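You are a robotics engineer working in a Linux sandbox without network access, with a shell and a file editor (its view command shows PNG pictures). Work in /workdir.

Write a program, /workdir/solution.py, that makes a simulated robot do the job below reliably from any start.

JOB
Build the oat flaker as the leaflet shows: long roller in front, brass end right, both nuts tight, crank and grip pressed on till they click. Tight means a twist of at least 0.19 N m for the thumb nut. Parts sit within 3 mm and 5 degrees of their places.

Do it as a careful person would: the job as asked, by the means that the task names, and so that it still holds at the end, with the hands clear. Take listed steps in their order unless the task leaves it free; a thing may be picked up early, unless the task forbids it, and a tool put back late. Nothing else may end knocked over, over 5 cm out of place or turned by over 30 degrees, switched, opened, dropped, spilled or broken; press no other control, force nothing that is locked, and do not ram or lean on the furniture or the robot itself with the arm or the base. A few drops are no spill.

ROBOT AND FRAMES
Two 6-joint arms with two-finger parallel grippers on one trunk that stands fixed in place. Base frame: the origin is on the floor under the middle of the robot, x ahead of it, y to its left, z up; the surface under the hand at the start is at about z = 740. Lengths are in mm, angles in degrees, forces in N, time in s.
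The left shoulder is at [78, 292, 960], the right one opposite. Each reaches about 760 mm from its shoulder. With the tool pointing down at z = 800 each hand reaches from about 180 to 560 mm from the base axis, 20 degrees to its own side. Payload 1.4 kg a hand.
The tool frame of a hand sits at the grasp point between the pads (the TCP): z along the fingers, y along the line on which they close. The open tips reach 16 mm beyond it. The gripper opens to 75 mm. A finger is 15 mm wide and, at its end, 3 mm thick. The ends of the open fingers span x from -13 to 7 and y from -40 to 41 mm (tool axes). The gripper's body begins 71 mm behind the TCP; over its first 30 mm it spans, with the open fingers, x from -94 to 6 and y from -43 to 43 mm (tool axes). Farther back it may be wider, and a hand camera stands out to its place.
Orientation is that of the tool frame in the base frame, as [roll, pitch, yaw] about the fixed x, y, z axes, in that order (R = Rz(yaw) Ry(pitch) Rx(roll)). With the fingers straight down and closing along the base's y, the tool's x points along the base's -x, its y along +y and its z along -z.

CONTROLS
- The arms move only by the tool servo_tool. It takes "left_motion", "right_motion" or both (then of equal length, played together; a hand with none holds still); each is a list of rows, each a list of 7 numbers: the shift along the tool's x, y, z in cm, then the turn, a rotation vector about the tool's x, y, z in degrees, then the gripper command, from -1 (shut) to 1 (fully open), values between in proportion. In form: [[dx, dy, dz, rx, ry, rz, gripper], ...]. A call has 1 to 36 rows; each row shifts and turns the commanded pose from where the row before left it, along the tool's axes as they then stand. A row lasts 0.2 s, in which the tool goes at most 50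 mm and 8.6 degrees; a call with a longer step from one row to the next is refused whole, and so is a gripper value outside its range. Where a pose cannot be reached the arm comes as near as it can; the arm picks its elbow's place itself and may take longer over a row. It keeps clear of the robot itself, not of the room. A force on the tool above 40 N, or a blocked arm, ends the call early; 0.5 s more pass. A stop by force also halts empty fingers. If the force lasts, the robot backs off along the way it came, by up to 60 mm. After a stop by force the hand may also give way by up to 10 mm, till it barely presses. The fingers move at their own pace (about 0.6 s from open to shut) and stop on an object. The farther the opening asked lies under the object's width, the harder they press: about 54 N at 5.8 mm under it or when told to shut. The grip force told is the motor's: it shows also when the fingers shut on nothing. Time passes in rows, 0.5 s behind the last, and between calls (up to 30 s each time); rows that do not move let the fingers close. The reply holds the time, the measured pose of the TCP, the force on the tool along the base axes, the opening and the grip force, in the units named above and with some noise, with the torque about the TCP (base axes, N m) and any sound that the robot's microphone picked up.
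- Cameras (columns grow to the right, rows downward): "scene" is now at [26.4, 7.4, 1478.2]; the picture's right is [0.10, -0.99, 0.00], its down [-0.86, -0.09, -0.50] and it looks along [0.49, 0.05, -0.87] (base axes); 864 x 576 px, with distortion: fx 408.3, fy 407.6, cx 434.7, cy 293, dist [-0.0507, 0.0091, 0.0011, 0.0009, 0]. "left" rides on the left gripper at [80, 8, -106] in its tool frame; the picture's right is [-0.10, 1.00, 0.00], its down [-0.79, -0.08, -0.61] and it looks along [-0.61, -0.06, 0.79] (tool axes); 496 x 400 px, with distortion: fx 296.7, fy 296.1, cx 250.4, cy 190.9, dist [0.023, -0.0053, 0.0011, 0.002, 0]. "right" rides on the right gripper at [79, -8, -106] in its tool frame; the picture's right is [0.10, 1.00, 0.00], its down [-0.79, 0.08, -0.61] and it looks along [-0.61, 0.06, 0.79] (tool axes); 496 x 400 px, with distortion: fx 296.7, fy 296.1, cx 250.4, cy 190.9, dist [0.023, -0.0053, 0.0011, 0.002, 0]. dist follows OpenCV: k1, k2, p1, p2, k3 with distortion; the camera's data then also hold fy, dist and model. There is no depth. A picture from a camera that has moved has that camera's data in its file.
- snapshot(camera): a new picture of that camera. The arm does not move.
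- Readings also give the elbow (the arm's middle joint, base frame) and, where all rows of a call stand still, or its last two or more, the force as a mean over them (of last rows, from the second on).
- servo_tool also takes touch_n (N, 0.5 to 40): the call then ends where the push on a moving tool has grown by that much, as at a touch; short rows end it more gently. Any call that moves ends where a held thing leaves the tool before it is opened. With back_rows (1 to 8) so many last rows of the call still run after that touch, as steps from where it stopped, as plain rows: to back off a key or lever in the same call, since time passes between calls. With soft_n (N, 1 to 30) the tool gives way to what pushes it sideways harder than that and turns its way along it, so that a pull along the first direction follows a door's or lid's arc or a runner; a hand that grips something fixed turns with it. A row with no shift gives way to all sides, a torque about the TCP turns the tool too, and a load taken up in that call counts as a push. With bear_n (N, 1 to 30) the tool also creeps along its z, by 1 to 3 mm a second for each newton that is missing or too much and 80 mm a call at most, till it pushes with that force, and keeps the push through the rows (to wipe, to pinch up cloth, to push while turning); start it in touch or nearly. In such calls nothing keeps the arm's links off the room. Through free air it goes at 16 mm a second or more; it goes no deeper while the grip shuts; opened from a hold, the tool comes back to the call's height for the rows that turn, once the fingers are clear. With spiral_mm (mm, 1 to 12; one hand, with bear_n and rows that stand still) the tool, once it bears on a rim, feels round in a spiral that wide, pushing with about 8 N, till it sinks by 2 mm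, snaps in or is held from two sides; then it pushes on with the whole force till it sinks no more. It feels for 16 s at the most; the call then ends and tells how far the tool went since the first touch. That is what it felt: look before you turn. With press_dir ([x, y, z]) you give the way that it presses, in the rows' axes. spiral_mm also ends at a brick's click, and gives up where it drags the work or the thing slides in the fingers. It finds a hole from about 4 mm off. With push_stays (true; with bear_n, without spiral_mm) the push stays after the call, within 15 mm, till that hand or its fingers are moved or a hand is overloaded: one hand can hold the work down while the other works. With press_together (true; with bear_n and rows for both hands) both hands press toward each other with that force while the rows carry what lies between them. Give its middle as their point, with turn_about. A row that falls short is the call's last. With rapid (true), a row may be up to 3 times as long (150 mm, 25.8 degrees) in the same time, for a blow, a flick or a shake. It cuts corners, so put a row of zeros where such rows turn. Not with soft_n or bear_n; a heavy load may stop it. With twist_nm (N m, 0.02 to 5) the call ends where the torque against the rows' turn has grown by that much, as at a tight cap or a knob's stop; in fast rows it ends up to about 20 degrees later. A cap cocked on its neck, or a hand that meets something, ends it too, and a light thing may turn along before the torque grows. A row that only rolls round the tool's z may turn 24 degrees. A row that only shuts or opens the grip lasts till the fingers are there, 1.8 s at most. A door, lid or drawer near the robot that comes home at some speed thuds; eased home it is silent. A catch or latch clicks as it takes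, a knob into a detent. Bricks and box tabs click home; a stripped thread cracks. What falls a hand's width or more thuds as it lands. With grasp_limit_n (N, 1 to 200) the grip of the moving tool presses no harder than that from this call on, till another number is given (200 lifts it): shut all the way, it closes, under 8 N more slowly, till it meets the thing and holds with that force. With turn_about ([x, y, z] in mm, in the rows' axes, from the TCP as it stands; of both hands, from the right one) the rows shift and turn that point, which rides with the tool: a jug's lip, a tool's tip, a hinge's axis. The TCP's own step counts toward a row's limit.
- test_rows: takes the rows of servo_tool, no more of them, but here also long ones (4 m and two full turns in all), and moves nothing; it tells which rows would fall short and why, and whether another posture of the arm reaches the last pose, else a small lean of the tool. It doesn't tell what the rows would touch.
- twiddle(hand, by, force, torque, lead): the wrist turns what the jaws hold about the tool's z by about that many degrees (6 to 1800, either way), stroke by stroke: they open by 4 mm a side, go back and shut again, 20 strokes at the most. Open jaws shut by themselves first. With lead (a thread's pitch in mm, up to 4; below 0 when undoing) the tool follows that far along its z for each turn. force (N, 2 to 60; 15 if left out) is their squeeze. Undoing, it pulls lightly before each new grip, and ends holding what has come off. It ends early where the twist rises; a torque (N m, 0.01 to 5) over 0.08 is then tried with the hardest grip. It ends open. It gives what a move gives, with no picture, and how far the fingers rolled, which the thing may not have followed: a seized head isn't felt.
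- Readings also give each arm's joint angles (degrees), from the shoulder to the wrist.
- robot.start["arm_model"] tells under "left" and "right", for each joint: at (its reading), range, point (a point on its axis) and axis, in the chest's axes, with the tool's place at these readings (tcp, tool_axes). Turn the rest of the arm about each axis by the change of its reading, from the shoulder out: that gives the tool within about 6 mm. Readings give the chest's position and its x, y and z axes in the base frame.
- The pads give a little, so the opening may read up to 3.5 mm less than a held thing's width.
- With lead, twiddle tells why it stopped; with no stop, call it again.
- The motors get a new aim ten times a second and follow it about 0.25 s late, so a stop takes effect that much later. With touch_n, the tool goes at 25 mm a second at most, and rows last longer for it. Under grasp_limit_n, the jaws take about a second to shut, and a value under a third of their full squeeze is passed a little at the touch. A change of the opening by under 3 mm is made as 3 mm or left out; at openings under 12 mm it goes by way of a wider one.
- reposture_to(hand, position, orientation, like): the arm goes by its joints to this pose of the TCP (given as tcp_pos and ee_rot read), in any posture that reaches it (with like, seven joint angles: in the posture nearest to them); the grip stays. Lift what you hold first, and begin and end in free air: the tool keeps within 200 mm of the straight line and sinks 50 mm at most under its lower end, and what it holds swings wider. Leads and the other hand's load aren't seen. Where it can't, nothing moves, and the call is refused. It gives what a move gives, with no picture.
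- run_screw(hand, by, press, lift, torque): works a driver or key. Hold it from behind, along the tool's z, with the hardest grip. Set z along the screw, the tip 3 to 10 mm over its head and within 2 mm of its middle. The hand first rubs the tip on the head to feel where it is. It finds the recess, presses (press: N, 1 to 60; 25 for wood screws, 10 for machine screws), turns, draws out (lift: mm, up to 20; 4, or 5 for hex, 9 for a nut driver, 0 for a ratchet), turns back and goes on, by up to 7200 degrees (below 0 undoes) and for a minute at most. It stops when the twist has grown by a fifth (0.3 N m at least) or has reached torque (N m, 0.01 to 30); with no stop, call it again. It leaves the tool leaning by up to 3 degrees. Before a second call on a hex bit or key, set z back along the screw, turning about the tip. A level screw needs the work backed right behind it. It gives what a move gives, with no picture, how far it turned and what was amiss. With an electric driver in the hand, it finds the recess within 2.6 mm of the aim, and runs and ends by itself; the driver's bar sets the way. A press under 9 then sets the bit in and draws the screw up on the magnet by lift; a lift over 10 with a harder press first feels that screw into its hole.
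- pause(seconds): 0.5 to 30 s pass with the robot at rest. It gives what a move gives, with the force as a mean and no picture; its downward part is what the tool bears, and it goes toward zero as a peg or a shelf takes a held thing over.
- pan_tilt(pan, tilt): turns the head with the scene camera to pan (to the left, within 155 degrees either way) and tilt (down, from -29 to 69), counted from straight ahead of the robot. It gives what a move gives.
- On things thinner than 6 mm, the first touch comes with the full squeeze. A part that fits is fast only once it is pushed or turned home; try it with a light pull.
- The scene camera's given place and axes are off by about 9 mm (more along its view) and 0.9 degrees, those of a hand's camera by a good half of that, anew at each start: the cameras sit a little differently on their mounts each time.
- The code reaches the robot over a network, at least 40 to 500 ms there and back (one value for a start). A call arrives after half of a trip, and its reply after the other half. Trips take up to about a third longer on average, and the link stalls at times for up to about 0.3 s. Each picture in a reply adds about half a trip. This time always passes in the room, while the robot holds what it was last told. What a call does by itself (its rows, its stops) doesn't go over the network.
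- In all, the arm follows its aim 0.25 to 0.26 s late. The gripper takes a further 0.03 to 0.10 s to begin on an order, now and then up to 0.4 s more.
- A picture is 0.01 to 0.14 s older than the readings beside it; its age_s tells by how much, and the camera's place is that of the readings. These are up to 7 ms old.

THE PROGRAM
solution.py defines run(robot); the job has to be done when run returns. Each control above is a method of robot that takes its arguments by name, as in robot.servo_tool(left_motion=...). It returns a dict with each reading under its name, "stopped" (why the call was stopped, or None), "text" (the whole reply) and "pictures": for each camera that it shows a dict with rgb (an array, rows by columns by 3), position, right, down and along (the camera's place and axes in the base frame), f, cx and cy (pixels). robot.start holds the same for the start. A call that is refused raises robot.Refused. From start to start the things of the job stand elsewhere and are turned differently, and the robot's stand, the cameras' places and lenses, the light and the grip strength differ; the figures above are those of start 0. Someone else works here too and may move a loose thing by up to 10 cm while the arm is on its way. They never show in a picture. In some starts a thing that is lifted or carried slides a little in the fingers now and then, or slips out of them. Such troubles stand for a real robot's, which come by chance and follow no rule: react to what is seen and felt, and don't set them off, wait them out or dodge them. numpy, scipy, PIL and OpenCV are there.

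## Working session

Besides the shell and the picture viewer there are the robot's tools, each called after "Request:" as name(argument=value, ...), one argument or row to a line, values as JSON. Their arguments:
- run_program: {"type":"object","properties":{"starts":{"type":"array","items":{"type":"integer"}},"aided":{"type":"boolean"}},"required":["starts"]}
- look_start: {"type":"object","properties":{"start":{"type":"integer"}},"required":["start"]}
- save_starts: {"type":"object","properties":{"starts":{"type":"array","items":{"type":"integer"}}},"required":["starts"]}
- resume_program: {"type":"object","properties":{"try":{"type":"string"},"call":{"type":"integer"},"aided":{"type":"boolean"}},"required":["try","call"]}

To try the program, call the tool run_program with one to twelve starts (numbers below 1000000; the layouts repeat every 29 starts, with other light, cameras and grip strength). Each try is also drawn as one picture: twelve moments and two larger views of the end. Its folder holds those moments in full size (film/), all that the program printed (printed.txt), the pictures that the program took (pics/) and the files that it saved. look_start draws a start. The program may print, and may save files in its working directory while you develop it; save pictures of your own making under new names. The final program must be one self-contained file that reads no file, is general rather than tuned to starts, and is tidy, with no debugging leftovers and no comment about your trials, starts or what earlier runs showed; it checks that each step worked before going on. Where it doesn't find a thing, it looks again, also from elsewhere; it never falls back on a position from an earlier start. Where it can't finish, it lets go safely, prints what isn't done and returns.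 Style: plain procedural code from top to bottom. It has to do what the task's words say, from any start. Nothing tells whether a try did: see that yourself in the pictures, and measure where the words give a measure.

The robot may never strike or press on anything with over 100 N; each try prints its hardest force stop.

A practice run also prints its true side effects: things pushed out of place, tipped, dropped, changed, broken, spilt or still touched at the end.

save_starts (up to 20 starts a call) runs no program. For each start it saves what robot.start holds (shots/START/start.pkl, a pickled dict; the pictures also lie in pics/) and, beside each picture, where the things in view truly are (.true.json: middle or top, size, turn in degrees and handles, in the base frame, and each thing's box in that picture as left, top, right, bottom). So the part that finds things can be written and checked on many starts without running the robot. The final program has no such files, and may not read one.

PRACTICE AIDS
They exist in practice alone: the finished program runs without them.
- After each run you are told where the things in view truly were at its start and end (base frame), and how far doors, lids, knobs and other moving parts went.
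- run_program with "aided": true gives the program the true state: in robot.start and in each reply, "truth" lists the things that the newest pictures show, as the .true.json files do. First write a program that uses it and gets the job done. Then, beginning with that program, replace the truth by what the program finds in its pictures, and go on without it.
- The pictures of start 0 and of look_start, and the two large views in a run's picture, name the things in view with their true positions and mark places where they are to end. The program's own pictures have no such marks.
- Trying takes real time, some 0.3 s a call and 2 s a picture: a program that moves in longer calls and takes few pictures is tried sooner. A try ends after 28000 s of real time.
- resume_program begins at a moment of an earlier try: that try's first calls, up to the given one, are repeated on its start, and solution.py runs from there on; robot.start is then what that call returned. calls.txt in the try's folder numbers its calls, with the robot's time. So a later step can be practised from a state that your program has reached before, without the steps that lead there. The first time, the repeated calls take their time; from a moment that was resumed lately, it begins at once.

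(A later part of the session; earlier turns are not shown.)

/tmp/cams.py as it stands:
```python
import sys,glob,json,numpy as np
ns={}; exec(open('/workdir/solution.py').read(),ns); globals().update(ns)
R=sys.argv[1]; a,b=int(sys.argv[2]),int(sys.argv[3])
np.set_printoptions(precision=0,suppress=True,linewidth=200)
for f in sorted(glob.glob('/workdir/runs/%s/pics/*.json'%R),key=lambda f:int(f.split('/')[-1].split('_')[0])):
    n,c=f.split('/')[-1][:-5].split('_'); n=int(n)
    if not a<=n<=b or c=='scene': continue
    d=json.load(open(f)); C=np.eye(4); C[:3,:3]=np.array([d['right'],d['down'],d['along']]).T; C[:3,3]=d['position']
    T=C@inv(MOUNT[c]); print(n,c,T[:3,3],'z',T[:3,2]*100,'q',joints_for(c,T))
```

```bash
cd /workdir && export OMP_NUM_THREADS=1 OPENBLAS_NUM_THREADS=1 && ls runs/029_start244/pics/*.png | wc -l; python3 /tmp/cams.py 029_start244 140 400 | tail -70; tail -130 runs/029_start244/calls.txt | cut -c1-200 | head -60
```

```text
167
140 right [547.  58. 857.] z [  5.  77. -64.] q [ 28.  61.  36.  50. -41. -51.]
154 right [392.  33. 846.] z [  4.  79. -61.] q [ 35.  29.  98.  14. -39. -44.]
159 left [355. 157. 841.] z [ 69. -15. -71.] q [-30.  -0. 136.   1. -13. -14.]
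163 left [568. 275. 881.] z [ 43.  -3. -90.] q [-2. 42. 58. 55.  1. -3.]
165 left [594. 274. 838.] z [ 44.  -3. -90.] q [-2. 50. 53. 51.  1. -3.]
171 left [602. 275. 843.] z [ 42.  -3. -91.] q [-2. 53. 46. 56.  1. -3.]
173 left [398. 151. 993.] z [ 44.  -3. -90.] q [-26.   7.  81.  67.  -9. -20.]
175 right [305.  19. 941.] z [ 50.  65. -57.] q [ 52.  -4. 120.   9.  -0.   0.]
180 left [401. 152. 971.] z [ 42.  -3. -91.] q [-25.   9.  84.  64.  -8. -20.]
182 left [401. 152. 971.] z [ 42.  -4. -91.] q [-25.   9.  84.  63.  -8. -20.]
184 left [401. 151. 972.] z [ 43.  -3. -90.] q [-25.   9.  84.  63.  -9. -20.]
198 left [402. 152. 838.] z [ 40.  -3. -92.] q [-25.  19. 103.  36.  -8. -20.]
204 left [402. 151. 838.] z [ 38.  -3. -92.] q [-25.  20. 102.  38.  -8. -20.]
210 left [402. 152. 834.] z [ 35.  -2. -94.] q [-24.  21. 100.  40.  -7. -20.]
213 left [376. 153. 893.] z [ 36.  -2. -93.] q [-26.  11.  99.  51.  -8. -22.]
217 left [558. 310. 882.] z [ 44.  -5. -89.] q [ 2. 38. 63. 52.  4.  3.]
220 left [591. 309. 818.] z [ 44.  -5. -90.] q [ 2. 51. 56. 47.  4.  3.]
225 left [603. 311. 822.] z [ 43.  -5. -90.] q [ 2. 54. 49. 51.  4.  3.]
228 left [396.  67. 972.] z [ 44.  -1. -90.] q [-38.  18.  72.  68. -15. -31.]
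231 left [399.  66. 951.] z [ 42.  -1. -91.] q [-37.  20.  74.  65. -14. -31.]
245 left [399.  65. 813.] z [ 40.  -1. -92.] q [-37.  30.  92.  38. -13. -32.]
248 left [360.  68. 891.] z [ 41.  -2. -91.] q [-40.  16.  93.  51. -15. -35.]
253 left [311. -92. 809.] z [ 17.  -5. -98.] q [-56.  51.  56.  65.  -7. -38.]
255 left [314. -92. 781.] z [ 16.  -5. -99.] q [-56.  54.  57.  62.  -6. -37.]
260 left [319. -94. 786.] z [ 16.  -5. -99.] q [-56.  55.  55.  63.  -6. -37.]
262 left [418. 149. 905.] z [ 15.  -2. -99.] q [-22.  29.  71.  72.  -2. -19.]
266 left [420. 151. 879.] z [ 12.  -2. -99.] q [-21.  32.  73.  69.  -1. -19.]
273 left [420. 149. 847.] z [ 12.  -2. -99.] q [-21.  34.  77.  63.  -1. -19.]
276 left [410. 150. 888.] z [ 12.  -2. -99.] q [-22.  29.  74.  70.  -2. -19.]
280 right [ 414. -254.  810.] z [ 32.  43. -84.] q [  1.  18. 114.  27. -25. -56.]
283 right [ 417. -240.  787.] z [ 31.  44. -84.] q [  4.  23. 114.  21. -25. -55.]
287 right [ 420. -229.  787.] z [ 30.  44. -84.] q [  5.  24. 113.  21. -24. -52.]
289 right [410.  69. 913.] z [ 54.   4. -84.] q [50. 38. 57. 61. 23. 50.]
292 right [409.  73. 895.] z [ 55.   4. -83.] q [51. 40. 59. 57. 24. 50.]
295 right [411.  71. 895.] z [ 55.   4. -84.] q [51. 39. 59. 57. 24. 50.]
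300 right [411.  72. 862.] z [ 55.   3. -83.] q [51. 41. 64. 50. 24. 51.]
303 right [378.  74. 917.] z [ 55.   4. -83.] q [54. 34. 62. 60. 25. 54.]
307 left [383. 500. 806.] z [ -4.  19. -98.] q [ 33.  34.  86.  56. -11. -58.]
309 left [384. 506. 779.] z [ -6.  20. -98.] q [ 33.  38.  86.  52. -12. -58.]
314 left [383. 515. 782.] z [ -6.  20. -98.] q [ 34.  39.  85.  53. -11. -57.]
316 left [383. 151. 902.] z [   9.   -1. -100.] q [-23.  25.  78.  72.  -1. -21.]
319 left [385. 150. 879.] z [ 12.  -1. -99.] q [-23.  25.  83.  66.  -2. -20.]
321 left [386. 152. 879.] z [ 11.  -1. -99.] q [-23.  26.  82.  67.  -2. -20.]
332 left [385. 152. 846.] z [ 10.  -1. -99.] q [-23.  28.  86.  60.  -2. -20.]
335 left [372. 154. 887.] z [  10.   -1. -100.] q [-23.  23.  84.  68.  -2. -20.]
339 left [441. 510. 799.] z [ 48.  -3. -88.] q [33. 34. 91. 31. 16. 26.]
342 left [450. 508. 773.] z [ 47.  -4. -88.] q [32. 39. 90. 28. 16. 26.]
347 left [464. 511. 779.] z [ 47.  -3. -88.] q [31. 40. 86. 31. 16. 25.]
349 left [379.  70. 893.] z [ 43.  -1. -90.] q [-39.  19.  90.  51. -15. -32.]
352 left [379.  67. 874.] z [ 42.  -2. -91.] q [-39.  20.  92.  47. -15. -33.]
354 left [380.  66. 875.] z [ 43.  -2. -90.] q [-39.  20.  92.  47. -15. -33.]
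360 left [381.  66. 841.] z [ 43.  -1. -90.] q [-39.  23.  96.  40. -15. -33.]
363 left [349.  69. 899.] z [ 43.  -1. -90.] q [-42.  13.  95.  51. -16. -35.]
367 left [454. 351. 835.] z [ -5.  22. -98.] q [  8.  35.  77.  69. -13. -82.]
370 left [451. 358. 786.] z [ -6.  21. -98.] q [  9.  41.  80.  61. -12. -81.]
375 left [451. 364. 809.] z [ -7.  20. -98.] q [ 10.  39.  77.  66. -12. -80.]
377 left [416. 117. 886.] z [ 15. -25. -96.] q [-29.  22.  86.  57.   8.  64.]
380 left [422. 111. 870.] z [ 16. -27. -95.] q [-29.  23.  88.  53.   9.  64.]
382 left [422. 111. 872.] z [ 15. -28. -95.] q [-29.  23.  88.  53.  10.  64.]
385 left [423. 111. 871.] z [ 15. -28. -95.] q [-29.  23.  87.  53.  10.  64.]
390 left [424. 111. 833.] z [ 15. -28. -95.] q [-29.  27.  91.  46.  10.  64.]
392 right [386. -47. 908.] z [ 23.  59. -77.] q [ 32.  12. 100.  34. -22. -35.]
396 left [412. 126. 899.] z [ 17. -29. -94.] q [-28.  17.  90.  56.  10.  66.]
400 left [397. 389. 822.] z [-30.  -5. -95.] q [ 8. 40. 76. 82.  0. 96.]
413 990.1 s servo_tool
414 991.5 s servo_tool
415 993.2 s servo_tool
416 994.2 s servo_tool
417 994.4 s snapshot
418 999.3 s servo_tool
419 999.5 s snapshot
420 1003.0 s servo_tool
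421 1005.5 s servo_tool
422 1007.0 s servo_tool
423 1009.1 s servo_tool
424 1009.2 s snapshot
425 1013.6 s servo_tool
426 1013.8 s snapshot
427 1018.3 s servo_tool
428 1018.4 s snapshot
429 1022.0 s servo_tool
430 1023.3 s servo_tool
431 1025.2 s servo_tool
432 1028.5 s servo_tool
433 1028.6 s snapshot
434 1033.1 s servo_tool
435 1033.3 s snapshot
436 1036.9 s servo_tool
437 1038.2 s servo_tool
438 1040.3 s servo_tool
439 1044.3 s servo_tool
440 1044.4 s snapshot
441 1049.0 s servo_tool
442 1049.2 s snapshot
443 1052.8 s servo_tool
444 1054.1 s servo_tool
445 1056.0 s servo_tool
446 1059.7 s servo_tool
447 1059.9 s snapshot
448 1064.6 s servo_tool
449 1064.7 s snapshot
450 1068.3 s servo_tool
451 1071.4 s servo_tool
452 1072.6 s servo_tool
453 1074.5 s servo_tool
454 1078.5 s servo_tool
455 1078.7 s snapshot
456 1083.6 s servo_tool
457 1083.8 s snapshot
458 1087.4 s servo_tool
459 1090.6 s servo_tool
460 1091.9 s servo_tool
461 1093.6 s servo_tool
462 1097.6 s servo_tool
463 1097.8 s snapshot
464 1102.8 s servo_tool
465 1102.9 s snapshot
466 1106.4 s servo_tool
467 1109.5 s servo_tool
468 1110.7 s servo_tool
469 1112.4 s servo_tool
470 1115.8 s servo_tool
471 1115.9 s snapshot
472 1120.7 s servo_tool
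```

```bash
cd /workdir && export OMP_NUM_THREADS=1 OPENBLAS_NUM_THREADS=1 && python3 /tmp/cams.py 029_start244 420 900 | head -70; ls runs/029_start244/; cat dev/mont.py
```

```text
422 left [340. 125. 873.] z [ 86.  -7. -51.] q [-57.   8. 139. -13. -43.  55.]
427 left [546. 436. 808.] z [ 39. -27. -88.] q [20. 50. 59. 53. 23. 42.]
430 left [557. 430. 790.] z [ 40. -27. -88.] q [19. 54. 57. 51. 23. 41.]
434 left [566. 424. 786.] z [ 39. -27. -88.] q [18. 56. 53. 53. 22. 40.]
436 left [404. 152. 928.] z [ 43.  -4. -90.] q [-25.  10.  93.  53.  -8. -19.]
439 left [404. 150. 904.] z [ 42.  -4. -91.] q [-25.  12.  96.  49.  -8. -20.]
444 left [405. 151. 870.] z [ 42.  -4. -91.] q [-25.  15. 100.  41.  -8. -20.]
447 left [382. 153. 906.] z [ 41.  -4. -91.] q [-26.   8. 100.  49.  -8. -21.]
452 left [640. 483. 799.] z [ 65.  15. -74.] q [ 24.  56.  66.  17.   7. -85.]
455 left [651. 482. 772.] z [ 65.  14. -75.] q [ 23.  62.  61.  17.   7. -85.]
460 left [672. 492. 787.] z [ 66.  15. -74.] q [ 23.  64.  51.  23.   7. -85.]
462 left [434. 358. 795.] z [ 59. -39. -71.] q [ 28.  33. 112.  10.  39. -44.]
467 left [412. 370. 816.] z [ 62. -43. -65.] q [ 34.  29. 115.  13.  45. -39.]
469 left [392. 344. 834.] z [  -5.   -5. -100.] q [ 9. 33. 82. 68.  2.  0.]
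471 left [420. 329. 777.] z [ 66.  16. -73.] q [ -1.  22. 131. -14. -10.   8.]
479 left [419. 329. 779.] z [ 66.  17. -73.] q [ -1.  21. 131. -14. -11.   9.]
486 left [419. 328. 779.] z [ 66.  16. -73.] q [ -1.  21. 131. -14. -10.   8.]
493 left [419. 327. 779.] z [ 66.  17. -73.] q [ -2.  21. 131. -14. -11.   8.]
501 left [418. 328. 779.] z [ 66.  17. -73.] q [ -2.  21. 131. -14. -11.   8.]
509 left [418. 328. 780.] z [ 65.  17. -74.] q [ -2.  21. 131. -13. -11.   9.]
517 left [416. 325. 781.] z [ 66.  15. -74.] q [ -2.  20. 132. -13. -10.   9.]
525 left [415. 325. 780.] z [ 66.  16. -73.] q [ -2.  20. 132. -14. -10.   9.]
533 left [445. 311. 801.] z [ -8.  48. -87.] q [ -9.  53.  62.  75. -28. -11.]
535 left [445. 320. 782.] z [ -8.  47. -88.] q [ -7.  54.  64.  71. -27. -10.]
541 left [445. 341. 798.] z [ -8.  48. -87.] q [ -5.  52.  64.  72. -28.  -8.]
543 left [440. 373. 833.] z [ 78. -47. -42.] q [ 35.  33. 119. -14.  56. -46.]
550 left [303. 500. 836.] z [  -3.   -5. -100.] q [33. 24. 96. 63.  1. 63.]
551 left [303. 500. 836.] z [  -3.   -5. -100.] q [33. 24. 96. 63.  1. 63.]
553 left [260. 415. 882.] z [  -5.   -7. -100.] q [ 31.   9. 105.  70.   2.   1.]
557 left [323. 523. 831.] z [  -4.   -7. -100.] q [35. 31. 86. 67.  2. 62.]
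558 left [323. 523. 831.] z [  -4.   -7. -100.] q [35. 31. 86. 67.  2. 62.]
560 left [367. 474. 796.] z [  9.  15. -99.] q [ 31.  30.  96.  45.  -5. -26.]
563 left [370. 482. 784.] z [ 10.  17. -98.] q [ 31.  32.  96.  42.  -5. -26.]
570 left [375. 489. 807.] z [  -4.   -6. -100.] q [ 34.  42.  74.  68.   2. -23.]
572 left [375. 490. 789.] z [  -4.   -6. -100.] q [ 35.  44.  75.  64.   1. -24.]
579 left [361. 471. 796.] z [ 24.  38. -89.] q [ 26.  19. 115.  22. -13. -27.]
582 left [369. 479. 779.] z [ 24.  39. -89.] q [ 27.  24. 114.  18. -13. -27.]
calls.txt
film
film.png
pics
printed.txt
solution.py
import sys,cv2,numpy as np
# usage: mont.py cols scale rot files...
cols=int(sys.argv[1]); sc=float(sys.argv[2]); rot=int(sys.argv[3]); ims=[]
for f in sys.argv[4:]:
    im=cv2.imread(f)
    if rot and im.shape[1]==496: im=im[::-1,::-1].copy()
    im=cv2.resize(im,None,fx=sc,fy=sc,interpolation=cv2.INTER_CUBIC if sc>1 else cv2.INTER_AREA)
    cv2.putText(im,f.split('/')[-1][:-4],(3,14),0,.45,(255,0,255),1); ims.append(im)
H=max(i.shape[0] for i in ims); W=max(i.shape[1] for i in ims)
rows=(len(ims)+cols-1)//cols; M=np.zeros((rows*H,cols*W,3),np.uint8)
for k,i in enumerate(ims): M[k//cols*H:k//cols*H+i.shape[0],k%cols*W:k%cols*W+i.shape[1]]=i
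cv2.imwrite('/tmp/m.png',M)
```

```bash
cd /workdir/runs/029_start244/pics && python3 /workdir/dev/mont.py 4 0.9 1 467_left.png 469_left.png 471_left.png 501_left.png 535_left.png 543_left.png 553_left.png 560_left.png 563_left.png 572_left.png 579_left.png 582_left.png; ls | grep scene | grep png | tail -5; cat /workdir/src/h_plan.py
```

```text
531_scene.png
548_scene.png
555_scene.png
568_scene.png
577_scene.png


# ------------------------------------------------------------------ choosing how to hold a part

PAD_POINTS = (((-5, 0), 0.0), ((-1.5, 7), 0.2), ((0.5, 13), 0.7), ((4.3, 13.4), 1.1), ((-3.3, 13.4), 1.1))
STANDOFF = 45.0


def grasps_of(shape):
    """All ways to pinch a part: the tool's pose in the part's frame, the width, and how poor a hold it is."""
    if "grasps" not in shape:
        rows = []
        for centre, axis, width, fault in shape["pinches"]:
            across = np.cross(axis, X if abs(axis[0]) < 0.7 else Y)
            across = -Z if abs(axis[2]) < 0.01 else across
            lever = shape["centre"] - centre
            poor = fault + 0.008 * np.linalg.norm(lever) + 0.012 * abs(np.cross(lever, Z) @ axis)
            for side in BOTH:
                for angle in range(0, 360, 15):
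                    for (x, z), shallow in PAD_POINTS:
                        rows.append((frame(centre, side * axis, across) @ turn(1, angle) @ shift(-x, 0, -z), width, poor + shallow, fault))
        shape["grasps"] = dict(zip(("pose", "width", "cost", "fault"), map(np.array, zip(*rows))), fits={})
    return shape["grasps"]


def openings_for(width):
    return [min(75.0, max(width + more, 13.0)) for more in (16, 10, 6)]


def self_fit(shape, g):
    """The openings with which the hand is clear of the part itself in this grasp."""
    grasps = grasps_of(shape)
    if g not in grasps["fits"]:
        world, T = bounded([(shape, EYE, 0.0)]), grasps["pose"][g]
        body = [(PALM, T, 3.0), (LENS, T @ MOUNT["left"], 12.0)]
        good = room(body, world, 1.0, -1e6) >= 1 and all(
            room(finger_shapes(T, grasps["width"][g] + more), world, need, -1e6) >= need for more, need in ((3, 0.5), (6, 2.0)))
        grasps["fits"][g] = [width for width in openings_for(grasps["width"][g])
                             if good and room(finger_shapes(T, width), world, 1.2, -1e6) >= 1.2]
    return grasps["fits"][g]


def pose_cost(hand, T, width, ways=()):
    """How awkward tool poses are for a hand, with these shifts of them; infinite if out of reach or in the table."""
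    spare = slack(hand, T)
    for way in ways:
        spare = np.minimum(spare, slack(hand, shift(*way) @ T) + 1)
    tips = T[..., 2, 3] + 16 * T[..., 2, 2] + np.minimum(-5 * T[..., 2, 0], 6.3 * T[..., 2, 0]) - np.abs(T[..., 2, 1]) * (width / 2 + 6)
    body = T[..., 2, 3] + (T[..., 2, :3] @ LOW_POINTS[hand].T).min(-1)
    gaze = T[..., 2, :3] @ MOUNT[hand][:3, 2]
    cost = 3.0 / (1 + np.maximum(spare, 0) / 4) + 0.5 * (1 + T[..., 2, 2]) + 0.05 * np.maximum(TABLE + 25 - body, 0) + 2 * np.maximum(gaze + 0.3, 0)
    if arms[hand]["shunned"]:
        cost = cost + 0.5 * (np.abs(joints_for(hand, T)[..., None, :] - arms[hand]["shunned"]).max(-1) < 15).sum(-1) ** 1.5
    return np.where((spare > 0.5) & (tips > TABLE + 0.8) & (body > TABLE + 3) & (T[..., 2, 2] < 0.1), cost, np.inf)


def access(hand, T, openings, world):
    """An opening and a straight way out from the tool pose T, past all things, or None."""
    up = Z - T[2, 1] * T[:3, 1]
    for opening in openings:
        if room(robot_shapes(hand, T, opening), world, 0.7) < 0.7:
            continue
        for way in (-T[:3, 2], up - T[:3, 2], up):
            way = way * STANDOFF / (np.linalg.norm(way) + 1e-9)
            if slack(hand, shift(*way) @ T) > 0 and all(
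                    room(robot_shapes(hand, shift(*way * share) @ T, opening), world, need) >= need
                    for share, need in ((1.0, 5.0), (0.2, 0.7), (0.45, 0.7), (0.7, 1.5))):
                return opening, way
    return None


def stance(name, pose, out=25 * Z, fine=False, sighted=False, likes=None):
    """The costs of all grasps on a part at a pose that it leaves or reaches along `out`, by hand, like pose and grasp.
    They may be limited to fine ones, and to those in which the hand's camera looks down."""
    shape = PARTS[things[name]["kind"]]
    grasps, likes = grasps_of(shape), shape["alike"] if likes is None else likes
    T = (pose @ likes)[:, None] @ grasps["pose"]
    cost = np.array([pose_cost(hand, T, grasps["width"], (out,)) for hand in HANDS])
    if fine:
        cost[:, :, grasps["fault"] >= ROUGH] = np.inf
    if sighted:
        cost[:, T[..., 2, :3] @ MOUNT["left"][:3, 2] > 0] = np.inf
    worlds = [surroundings(hand, (name,), PARKED[OTHER[hand]]) for hand in HANDS]
    return dict(shape=shape, pose=pose, likes=likes, out=out, tools=T, cost=cost, worlds=worlds, known={})


def checked_hold(at, h, g):
    """The cheapest way for a hand to take a grasp without touching anything else, or None."""
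    if (h, g) not in at["known"]:
        at["known"][h, g] = None
        shape, hand, openings = at["shape"], HANDS[h], self_fit(at["shape"], g)
        for v in np.argsort(at["cost"][h, :, g])[:8] if openings else ():
            if not np.isfinite(at["cost"][h, v, g]):
                break
            T, width, pose = at["tools"][v, g], grasps_of(shape)["width"][g], at["pose"] @ at["likes"][v]
            cramped = 4 - room(finger_shapes(T, width - 1), at["worlds"][h], 4.0, TABLE - 2)
            found = cramped < 2.5 and access(hand, T, openings, bounded(at["worlds"][h]["items"] + [(shape, pose, 0.0)]))
            shares = np.linspace(0, 1, 2 + int(np.linalg.norm(at["out"]) / 25))[1:]
            if found and all(room(robot_shapes(hand, shift(*at["out"] * share) @ T, width), at["worlds"][h], 0.7) >= 0.7 for share in shares):
                cost = at["cost"][h, v, g] + 0.06 * (width + 16 - found[0]) + 0.5 * cramped
                at["known"][h, g] = dict(hand=hand, g=g, like=at["likes"][v], opening=found[0], way=found[1], cost=cost, pose=pose)
                break
    return at["known"][h, g]


def ranked(cost, most):
    order = np.argsort(cost, axis=None)[:most]
    return [np.unravel_index(k, cost.shape) for k in order[np.isfinite(cost.ravel()[order])]]


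def common_grasp(start, end):
    """The best grasp that is good both where a part is and where it goes."""
    own = grasps_of(start["shape"])["cost"]
    cost = start["cost"].min(1) + end["cost"].min(1) + own
    best, least = None, np.inf
    for h, g in ranked(cost, 900):
        if cost[h, g] >= least - 0.1:
            break
        holds = checked_hold(end, h, g) and (checked_hold(start, h, g), checked_hold(end, h, g))
        if holds and holds[0] and holds[0]["cost"] + holds[1]["cost"] + own[g] < least:
            best, least = holds, holds[0]["cost"] + holds[1]["cost"] + own[g]
    return best


def varied_holds(at, most=60):
    """Good holds on a part, for each direction from which a hand can come a deep one and a shallow one."""
    grasps, found = grasps_of(at["shape"]), {}
    for h, g in ranked(at["cost"].min(1) + grasps["cost"], 1200):
        key = (h, g % len(PAD_POINTS) < 2, *np.round(grasps["pose"][g, :3, 1:3].ravel(), 2))
        if key not in found and len(found) < most and checked_hold(at, h, g):
            found[key] = checked_hold(at, h, g)
    return list(found.values())


def hold_costs(shape, poses, holds):
    """For each pose of a part, the cost of the best of these holds there."""
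    grasps, best = grasps_of(shape), np.full(len(poses), np.inf)
    for hold in holds:
        T = poses[:, None] @ (shape["alike"] @ grasps["pose"][hold["g"]])
        cost = pose_cost(hold["hand"], T, grasps["width"][hold["g"]], (25 * Z,)).min(1)
        best = np.minimum(best, cost + hold["cost"] + grasps["cost"][hold["g"]])
    return best


def only(at, holds):
    """A stance limited to the grasps of these holds."""
    cost = np.full_like(at["cost"], np.inf)
    for hold in holds:
        h = HANDS.index(hold["hand"])
        cost[h, :, hold["g"]] = at["cost"][h, :, hold["g"]] + hold["cost"]
    return cost


def spare_poses(name):
    """Poses in which a part could be put down, clear of all else and of the room that is kept for the work, and how crowded each is."""
    shape = PARTS[things[name]["kind"]]
    spots = np.array([(x, y, TABLE) for x in range(260, 640, 12) for y in range(-560, 620, 12)], float)
    apart = 25 - (spots[:, :2] @ belief["bench"][:, :2].T + belief["bench"][:, 2]).max(1) * 2
    for other, T in known_shapes(name) + belief["reserved"]:
        P = apply(inv(T), spots + (0, 0, 10))
        apart = np.minimum(apart, np.linalg.norm(P - np.clip(P, other["low"], other["high"]), axis=1) - 0.12 * other["high"][2])
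    apart -= min(shape["radius"], np.linalg.norm(shape["points"] - shape["centre"], axis=1).max())
    far = np.hypot(spots[:, 0] - 60, np.abs(spots[:, 1]) - 300)
    crowding, kept = 0.03 * np.maximum(40 - apart, 0) + 0.004 * np.maximum(far - 400, 0) + 0.02 * np.maximum(290 - far, 0), []
    for k in np.argsort(crowding):
        if len(kept) < 70 and apart[k] > -0.25 * shape["radius"] and all(np.linalg.norm(spots[k] - spots[j]) > 28 + apart[k] / 2 for j in kept):
            kept.append(k)
    rests = shape["rests"][1:] if things[name]["kind"] in ("long", "short") else shape["rests"]
    rows = [(shift(*spots[k]) @ turn(2, yaw) @ rest, crowding[k] + 0.7 * max(r + 1 - shape["usual"], 0))
            for r, rest in enumerate(rests) for k in kept for yaw in range(0, 360 // len(shape["twins"]), 30)]
    return np.reshape([row[0] for row in rows], (-1, 4, 4)), np.array([row[1] for row in rows])


def is_free(name, pose):
    return all(clearance(PARTS[things[name]["kind"]], pose, other, T, 14.0) >= 14 for other, T in known_shapes(name) + belief["reserved"])


def leaning(shape, poses, axis, angle):
    """Poses of a part that is tipped about one of its own axes, so little that it falls back when let go. Others lie in the table."""
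    tipped = [poses @ shift(*shape["centre"]) @ turn(axis, share * angle) @ shift(*-shape["centre"]) for share in (1, 1.3)]
    low, lower = ((T[:, 2, :3] @ shape["points"].T).min(1) + T[:, 2, 3] for T in tipped)
    tipped[0][:, 2, 3] += np.where(lower < low - 0.05, TABLE + 1 - low, -500)
    return tipped[0]


def stopover(name, start, finals, turn_over):
    """A grasp and a spare pose for a part: one from which it can be taken into a final hold, or one on another side.

    Where the hand cannot tilt far enough to set it down flat, it is let go leaning."""
    shape, firsts = start["shape"], varied_holds(start, 90)
    poses, cost = spare_poses(name)
    cost += 0.002 * np.linalg.norm(poses[:, :3, 3] - start["pose"][:3, 3], axis=1)
    if finals:
        cost += hold_costs(shape, poses, finals)
    if turn_over:
        cost[((shape["alike"][:, :3, :3] @ start["pose"][2, :3]) @ poses[:, 2, :3].T).max(0) > 0.9] = np.inf
    poses, cost = poses[np.isfinite(cost)], cost[np.isfinite(cost)]
    for puts in [poses] + [leaning(shape, poses, axis, 20 * side) for axis in range(3) for side in BOTH if finals or turn_over]:
        hoped, best, least = hold_costs(shape, puts, firsts) + cost, None, np.inf
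        for k, in ranked(hoped, 40):
            there = hoped[k] < least - 0.7 and is_free(name, poses[k]) and stance(name, puts[k])
            holds = there and common_grasp(start, dict(there, cost=only(there, firsts)))
            real = cost[k] + holds[1]["cost"] + grasps_of(shape)["cost"][holds[1]["g"]] if holds else np.inf
            there = real < least and stance(name, poses[k])
            if there and (not finals or varied_holds(dict(there, cost=only(there, finals)), 1)):
                best, least = (holds[0], dict(holds[1], lands=poses[k] @ holds[1]["like"])), real
        if best:
            return best
    return None


def meeting(name, start, finals):
    """A way to pass a part from hand to hand into one of the final holds.

    Returns the giver's holds where the part lies and in the air, and the taker's holds in the air and at the end."""
    shape = start["shape"]
    grasps, world = grasps_of(shape), surroundings("left", (name,), PARKED["right"])
    spots = dice.uniform((290, -220, 830), (460, 260, 1080), (12000, 3))
    apart = np.linalg.norm(spots[:, None] - np.clip(spots[:, None], world["low"], world["high"]), axis=2).min(1)
    poses = np.array([frame(spot, np.cross(way, other), way) @ shift(*-shape["centre"])
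                      for spot, (way, other) in zip(spots, dice.normal(size=(len(spots), 2, 3)))])[apart > 45 + shape["radius"]]
    costs, pairs = {}, []
    for first, final in itertools.product(varied_holds(start), finals):
        if first["hand"] != final["hand"] and grasps["fault"][first["g"]] < LOOSE:
            A = grasps["pose"][first["g"]]
            pairs += [(sum(hold["cost"] + grasps["cost"][hold["g"]] for hold in (first, final)) + facing, first, final, v)
                      for v, facing in enumerate((shape["alike"] @ grasps["pose"][final["g"]])[:, :3, 2] @ A[:3, 2]) if facing < 0.3]
    for _, first, final, v in sorted(pairs, key=lambda pair: pair[0])[:1500]:
        holds, likes = (first, final), (EYE, shape["alike"][v])
        tools = [like @ grasps["pose"][hold["g"]] for hold, like in zip(holds, likes)]
        widths = [grasps["width"][hold["g"]] for hold in holds]
        if room(finger_shapes(tools[0], widths[0]), bounded(finger_shapes(tools[1], widths[1])), 5, -1e6) < 5:
            continue
        keys = [(hold["hand"], hold["g"], k * v) for k, hold in enumerate(holds)]
        for key, T, width in zip(keys, tools, widths):
            if key not in costs:
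                costs[key] = pose_cost(key[0], poses @ T, width)
        for k, in ranked(costs[keys[0]] + costs[keys[1]] + 0.004 * poses[:, 2, 3], 3):
            aloft = []
            for hold, like, T, other, width in zip(holds, likes, tools, tools[::-1], widths[::-1]):
                there = bounded(surroundings(hold["hand"], (name,), poses[k] @ other, width)["items"] + [(shape, poses[k], 0.0)])
                found = access(hold["hand"], poses[k] @ T, self_fit(shape, hold["g"])[:2], there)
                if not found:
                    break
                aloft.append(dict(hold, opening=found[0], way=found[1], pose=poses[k] @ like))
            if len(aloft) == 2:
                return first, *aloft, final
    return None
```

View /tmp/m.png

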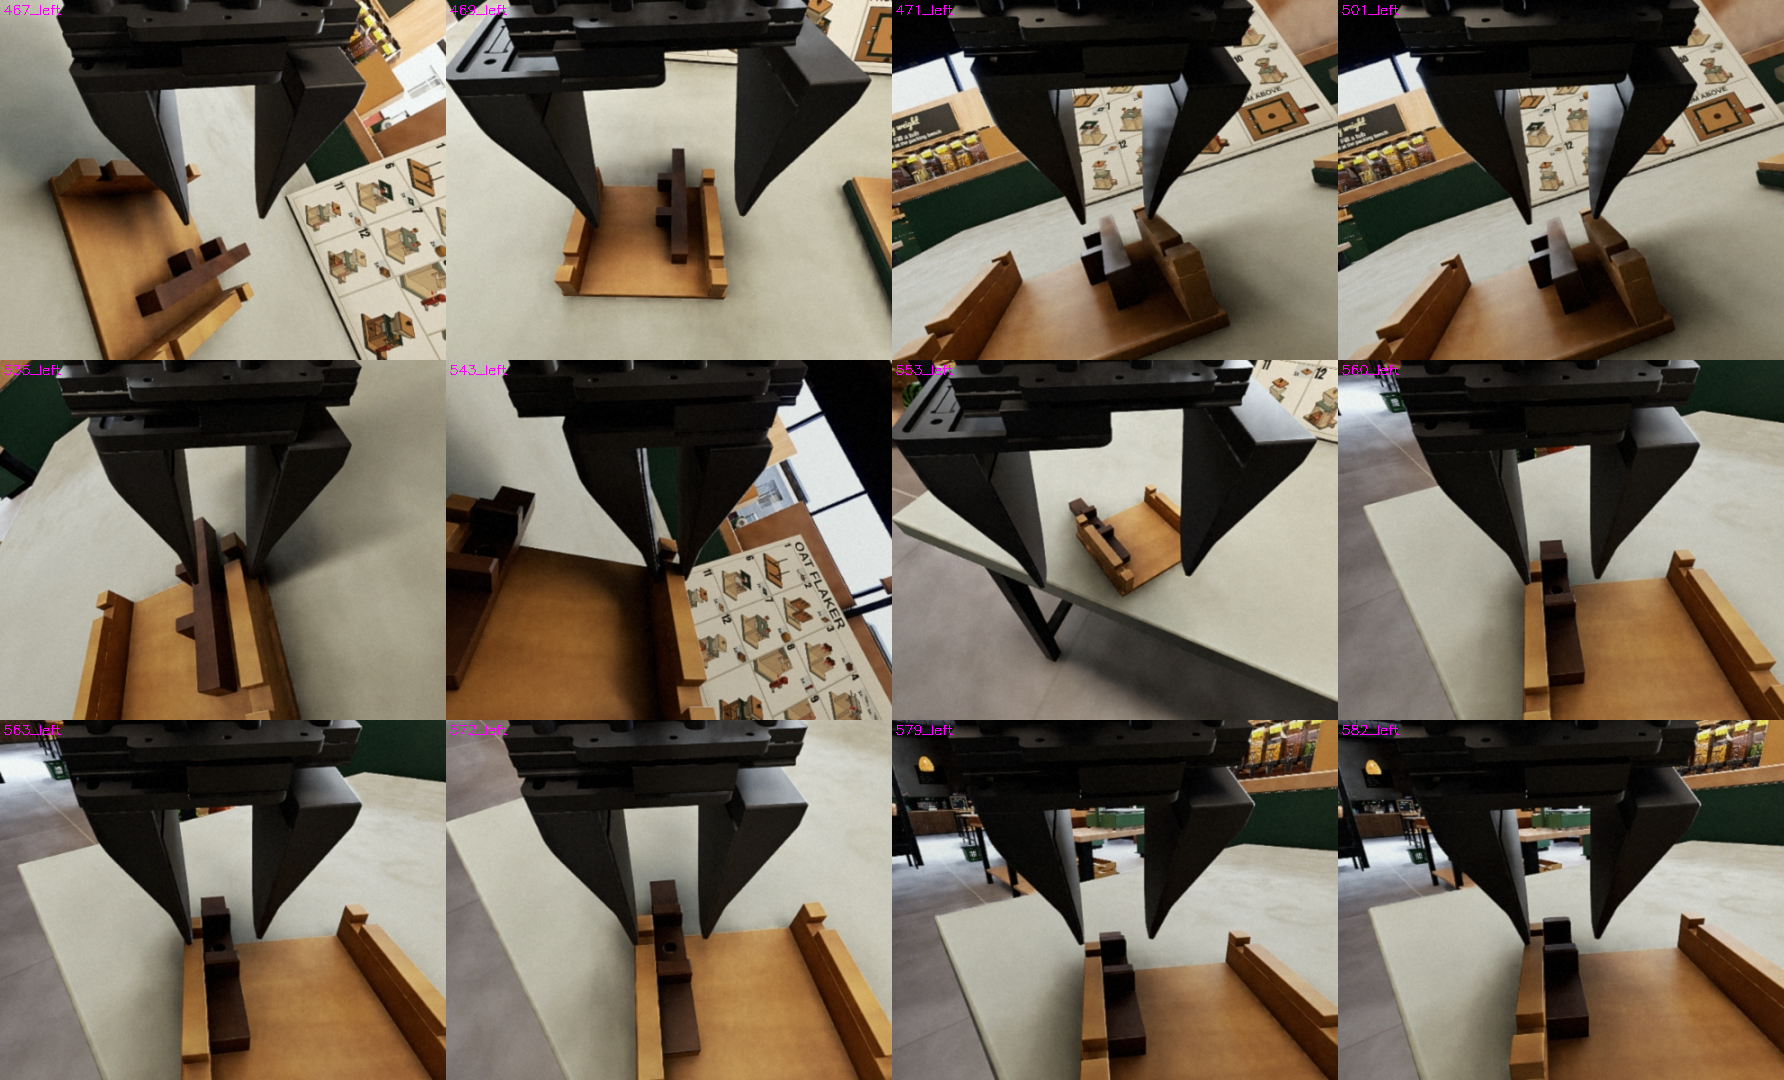

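```bash
cd /workdir && cat dev/sv.py; grep -n "rack" src/*.py | grep -v "track" | cut -c1-220; grep -n "rack=part" -A4 src/c_parts.py; grep -n "def roller" -A16 src/c_parts.py; sed -n 1,118p src/f_find.py
```

```text
# sv.py RUN... : the first scene search again, offline -> /tmp/sv/RUN.png, RUN.pkl
src=open('/workdir/dev/ov.py').read(); exec(src[:src.index("if __name__")])
os.makedirs('/tmp/sv',exist_ok=True)
def scene_of(run):
    r=records('/workdir/runs/%s/looks.pkl'%run)[0]; v=picture_of(run,r)
    arms.clear(); things.clear(); belief.update(cov=np.zeros((0,0)),white={},phantoms=[],reserved=[],clicked=False)
    for h in HANDS:
        arms[h]=dict(error=ARM_USUAL.copy(),block=new_block(ARM_SPREAD),reading=r['reading'][h],aim=PARKED[h],opening=75.,width=75.,holds=None,span=0.,exit=None,trail=np.zeros(6)); note_reading(h,r['reading'][h])
    add_thing('scene',None)
    for kind,count in STOCK.items():
        for k in range(count): add_thing(kind if count==1 else '%s %d'%(kind,k+1),kind)
    js=sorted(glob.glob('/workdir/runs/%s/pics/*scene.json'%run))[1]; c=json.load(open(js))
    put('scene',None,camera_place(c),spread((9,9,12),1.0))
    v=dict(v,rides='scene',mount=EYE,shades=[])
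    for hand in HANDS:
        T=where(hand); links=robot_shapes(hand,T,75)+[(UPPER_LINK,chain(hand,joints_for(hand,T))[1],0)]
        v['shades']+=[(shape,inv(camera_of(v))@U) for shape,U,_ in links]
    return v
def rest_of(n):
    s=PARTS[things[n]['kind']]; return int(np.argmax([r[2,:3]@where(n)[2,:3] for r in s['rests']]))
if __name__=='__main__':
  for run in sys.argv[1:]:
    v=scene_of(run); t0=time.time(); out=[]
    for n in missing():
        if os.environ.get('ONLY') and things[n]['kind'] not in os.environ['ONLY'].split(','): continue
        things[n]['fell']=bool(os.environ.get('ALL')); f=search(v,n,least=dict(base=0.35, leaflet=0.2).get(n, 0.47))
        out.append('%s%s'%(n[:3],'%d:%d'%(rest_of(n),100*f['rank']) if f else '--')+('/q%d/c%d'%(100*f['quality'],100*f['colour']) if f and n=='leaflet' else ''))
    print(run[-7:],'%.0fs'%(time.time()-t0),' '.join(out),where('leaflet')[:2,3].round(),round(heading(where('leaflet')[:3,0])),flush=True)
    im=draw(v,[(PARTS[t['kind']],inv(camera_of(v))@where(n)) for n,t in things.items() if t['found']],3,[],pad=None)
    cv2.imwrite('/tmp/sv/%s.png'%run,im); pickle.dump(dict(things=things,belief=belief),open('/tmp/sv/%s.pkl'%run,'wb'))
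src/c_parts.py:113:    rack=part([box(58.3, 50.2, (0, 5.8), "wood"), *[box(span(s, 45.4, 55.3), y, z, "wood") for s in BOTH for y, z in (
src/i_look.py:5:STOCK = dict(base=1, deck=1, box=1, lid=1, leaflet=1, hopper=1, long=1, short=1, rack=1, cheek=2, crank=1, keeper=2, grip=1, nut=2,
src/i_look.py:7:FIXTURES = ("leaflet", "rack")
113:    rack=part([box(58.3, 50.2, (0, 5.8), "wood"), *[box(span(s, 45.4, 55.3), y, z, "wood") for s in BOTH for y, z in (
114-        (50.2, (5.8, 24)), (31.2, (24, 30.6)), ((39.6, 50.2), (24, 30.6)), ((-50.2, -39.6), (24, 30.6)))]], twin=2),
115-    leaflet=part([solid([(x, y + d, z) for x in (-218, 218) for y, z in ((0, 0), (154, 268)) for d in (0, 3)], "paper")], step=8.0))
116-PARTS["leaflet"].update(rests=[shift(y=-77)], yaws=(-130, -50))
62:def roller(**more):
63-    solids = [rod(0, (0, 0), 18, (-30.8, 30.8), "steel"), *[rod(0, (0, 0), 3.9, span(s, 30.8, 72), "steel") for s in BOTH]]
64-    shape = part(solids, centre=(0, 0, 0), spin=0, pinches=flat(36, Y, (0, 0, 0), (-16, 0, 0), (16, 0, 0)), **more)
65-    return dict(shape, rests=[shift(z=28), shift(z=18)])
66-
67-
68-PARTS = dict(
69-    base=part([box(88.2, 68.8, (0, 13.2), "green"), box(35.6, 68.3, (13.2, 18.7), "wood"),
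70-               *[box(span(s, 54.4, 87.9), 68.3, (13.2, 18.7), "wood") for s in BOTH],
71-               *[box(span(s, 35.6, 54.4), span(t, 55.3, 68.3), (13.2, 18.7), "wood") for s in BOTH for t in BOTH],
72-               *[rod(2, (45 * s, 0), 2.85, (13.2, 148), "steel") for s in BOTH]],
73-              centre=(0, 0, 15), mark=box(29.5, (51, 60.4), (18.7, 30.1), "wood")),
74-    cheek=part([box(8.9, 55, (0, 75), "wood"), box(8.9, 10.2, (75, 105), "wood"),
75-                *[box(8.9, span(s, 27, 55), (75, 105), "wood") for s in BOTH]], [(2, (0, 0), 3.5, 105)],
76-               downs=(-Z, X, Y, Z), twin=2,
77-               pinches=flat(18, X, *[(0, y, z) for y in (0, 20, 40) for z in (15, 40, 62)], (0, 0, 90), (0, 41, 90))
78-               + flat(28, Y, (0, 41, 92), fault=ROUGH) + flat(20.4, Y, (0, 0, 92), fault=ROUGH)),


# ------------------------------------------------------------------ finding things

def colour_table():
    """How well each quantised colour suits each material."""
    grid = np.stack(np.meshgrid(*[np.arange(64)] * 3, indexing="ij"), -1).reshape(-1, 3) * TONE_STEP + TONE_LOW
    grid, table = (grid * (1, 1, 0.25)).astype(np.float32), []
    for tolerance, *line in PALETTE.values():
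        line, away = np.array(line, np.float32) * (1, 1, 0.25), np.inf
        for a, b in zip(line, line[1:]):
            share = np.clip((grid - a) @ (b - a) / ((b - a) @ (b - a)), 0, 1)
            away = np.minimum(away, np.linalg.norm(grid - a - share[:, None] * (b - a), axis=1))
        table.append(1 / (1 + (away / tolerance / 1.3) ** 6))
    return np.array(table, np.float32).reshape(-1, 64, 64, 64)


TONE_LOW, TONE_STEP = np.array([-0.6, -1.3, -3.0]), np.array([0.028, 0.027, 0.056])
SUITS = colour_table()
ON_TABLE = spread((0.5, 0.5, 0.05), (0.03, 0.03, 0.3))
TABLE_CELLS = np.array([(x, y, TABLE) for x in range(270, 680, 12) for y in range(-480, 600, 12)], float)


def camera_of(view):
    return where(view["rides"]) @ view["mount"]


def known_shapes(skip):
    return [(PARTS[thing["kind"]], where(name)) for name, thing in things.items() if name != skip and thing["found"]]


def covers_for(view, skip=None):
    """All that may hide a thing in a picture, in the camera's frame."""
    back = inv(camera_of(view))
    known = [(shape, back @ T) for shape, T in known_shapes(skip)]
    return [(shape, T) for shape, T in view["shades"] + known if apply(T, shape["mid"])[2] > -shape["radius"]]


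def covered(view, covers):
    """The mask of the pixels that show one of the covers, with the picture's border."""
    mask = np.ones(view["rgb"].shape[:2], np.uint8)
    mask[1:-1, 1:-1] = 0
    for shape, T in covers:
        for s in shape["solids"]:
            Q = apply(T, s["points"])
            if Q[:, 2].min() > 5:
                cv2.fillConvexPoly(mask, cv2.convexHull(np.round(pixels(view, Q)).astype(np.int32)), 1)
    return mask[None] > 0


def colour_maps(view):
    """How well each pixel suits each material, judged against the bare table."""
    if "colours" not in view:
        tone = np.log(cv2.GaussianBlur(view["rgb"].astype(np.float32), (0, 0), 0.6) + 10)
        Q = apply(inv(camera_of(view)), TABLE_CELLS)
        uv = in_sight(view, Q, True, [])[1]
        uv = np.round(uv[~look_up(covered(view, covers_for(view)), 0, uv)]).astype(int)
        if len(uv) > 25 or view["rides"] not in belief["white"]:
            bare = tone[uv[:, 1], uv[:, 0]] if len(uv) else tone.reshape(-1, 3)
            belief["white"][view["rides"]] = np.median(bare[bare[:, 2] >= np.percentile(bare[:, 2], 30)], axis=0)
        tone -= belief["white"][view["rides"]]
        tone = np.stack([tone[..., 0] - tone[..., 1], tone[..., 2] - tone[..., 1], tone[..., 1]], -1)
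        a, b, c = np.moveaxis(np.clip((tone - TONE_LOW) / TONE_STEP + 0.5, 0, 63).astype(int), -1, 0)
        view["colours"] = SUITS[:, a, b, c]
        ink = cv2.morphologyEx(view["tone"][..., 1], cv2.MORPH_BLACKHAT, np.ones((15, 15))) > 0.15
        view["colours"][list(PALETTE).index("paper")] *= np.minimum(8 * cv2.blur(ink * 1.0, (21, 21)), 1)
    return view["colours"]


def sight(shape, eye):
    """A few edge and face points of a shape that show from about this place."""
    eye = eye - shape["mid"]
    far = np.linalg.norm(eye)
    key = (*np.round(eye / far * 5), np.round(np.log2(far)))
    if key not in shape["sights"]:
        T, edge = shift(*-eye - shape["mid"]), shape["edge"]
        Q = apply(T, edge[:, :3])
        shows = ((edge[:, 6:9] * Q).sum(1) * (edge[:, 9:12] * Q).sum(1) < 0) | (edge[:, 12] == 0)
        shows[shows] = ~hidden(shape, T, Q[shows])
        edges = thinned(shows * edge[:, 13] * np.linalg.norm(np.cross(edge[:, 3:6], Q), axis=1), 60)
        Q = apply(T, shape["skin"][::3])
        faces = 3 * thinned(np.maximum(-(shape["normals"][::3] * Q).sum(1), 0) * ~hidden(shape, T, Q), 24)
        shape["sights"][key] = edge[edges, :3], edge[edges, 3:6], shape["skin"][faces], shape["paint"][faces]
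    return shape["sights"][key]


def sweep(view, shape, rest, middle, reach, mask):
    """Scores a shape lying in this way all over a part of the table. Returns the best poses with their scores."""
    back, eye = inv(camera_of(view)), camera_of(view)[:3, 3]
    far = max(np.linalg.norm(eye - middle), 150)
    pitch = max(min(shape["radius"] / 14, 9.0), 1.5 * far / view["f"])
    edges, colours = edge_map(view, int(np.clip(round(pitch * view["f"] / far / 2.2), 1, 5))), colour_maps(view)
    steps = np.arange(-reach, reach, pitch)
    cells = np.stack(np.meshgrid(steps + middle[0], steps + middle[1], [middle[2]]), -1).reshape(-1, 3)
    cells = cells[(cells[:, 0] > 200) & (cells[:, 0] < 860) & (np.linalg.norm(cells - middle, axis=1) < reach)]
    Q = apply(back, cells + apply(rest, shape["centre"]))
    index, uv = in_sight(view, Q, True, [])
    size = int(0.7 * shape["radius"] * view["f"] / far) + 1
    paints, counts = np.unique(shape["paint"], return_counts=True)
    likely = cv2.blur(np.tensordot(counts / counts.sum(), colours[paints], 1) * ~mask[0], (size, size))
    busy = cv2.blur((edge_map(view, 1).max(0) > 0.4) * ~mask[0] * 1.0, (2 * size, 2 * size))
    cells = cells[index[(look_up(likely[None], 0, uv) > 0.12) & (look_up(busy[None], 0, uv) > min(0.12, 2.0 / size))]]
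    upright_axis = [k for k in range(3) if abs(rest[2, k]) > 0.99]
    full = 1 if shape["spin"] in upright_axis else 180 if len(shape["twins"]) > 1 and 2 in upright_axis else 360
    yaws = np.arange(*shape.get("yaws", (0, full)), np.clip(np.degrees(1.3 * pitch / shape["radius"]), 3, 15))
    tiles, member = np.unique(np.round(cells / (far / 4)), axis=0, return_inverse=True)
    rows = []
    for tile in range(len(tiles)):
        spots = cells[member.ravel() == tile]
        centre, Q = spots.mean(0), apply(back, spots).astype(np.float32)[:, None]
        for yaw in yaws:
            T = turn(2, yaw) @ rest
            P, along, skin, paint = sight(shape, apply(inv(T), eye - centre))
            uv = pixels(view, Q + (apply(T, skin) @ back[:3, :3].T).astype(np.float32))
            blind = look_up(mask, 0, uv)
            colour = np.where(blind, 0.4, look_up(colours, paint, uv)).mean(1)
            good = np.flatnonzero((colour > 0.45) & (blind.mean(1) < 0.75))
            if len(good):
```

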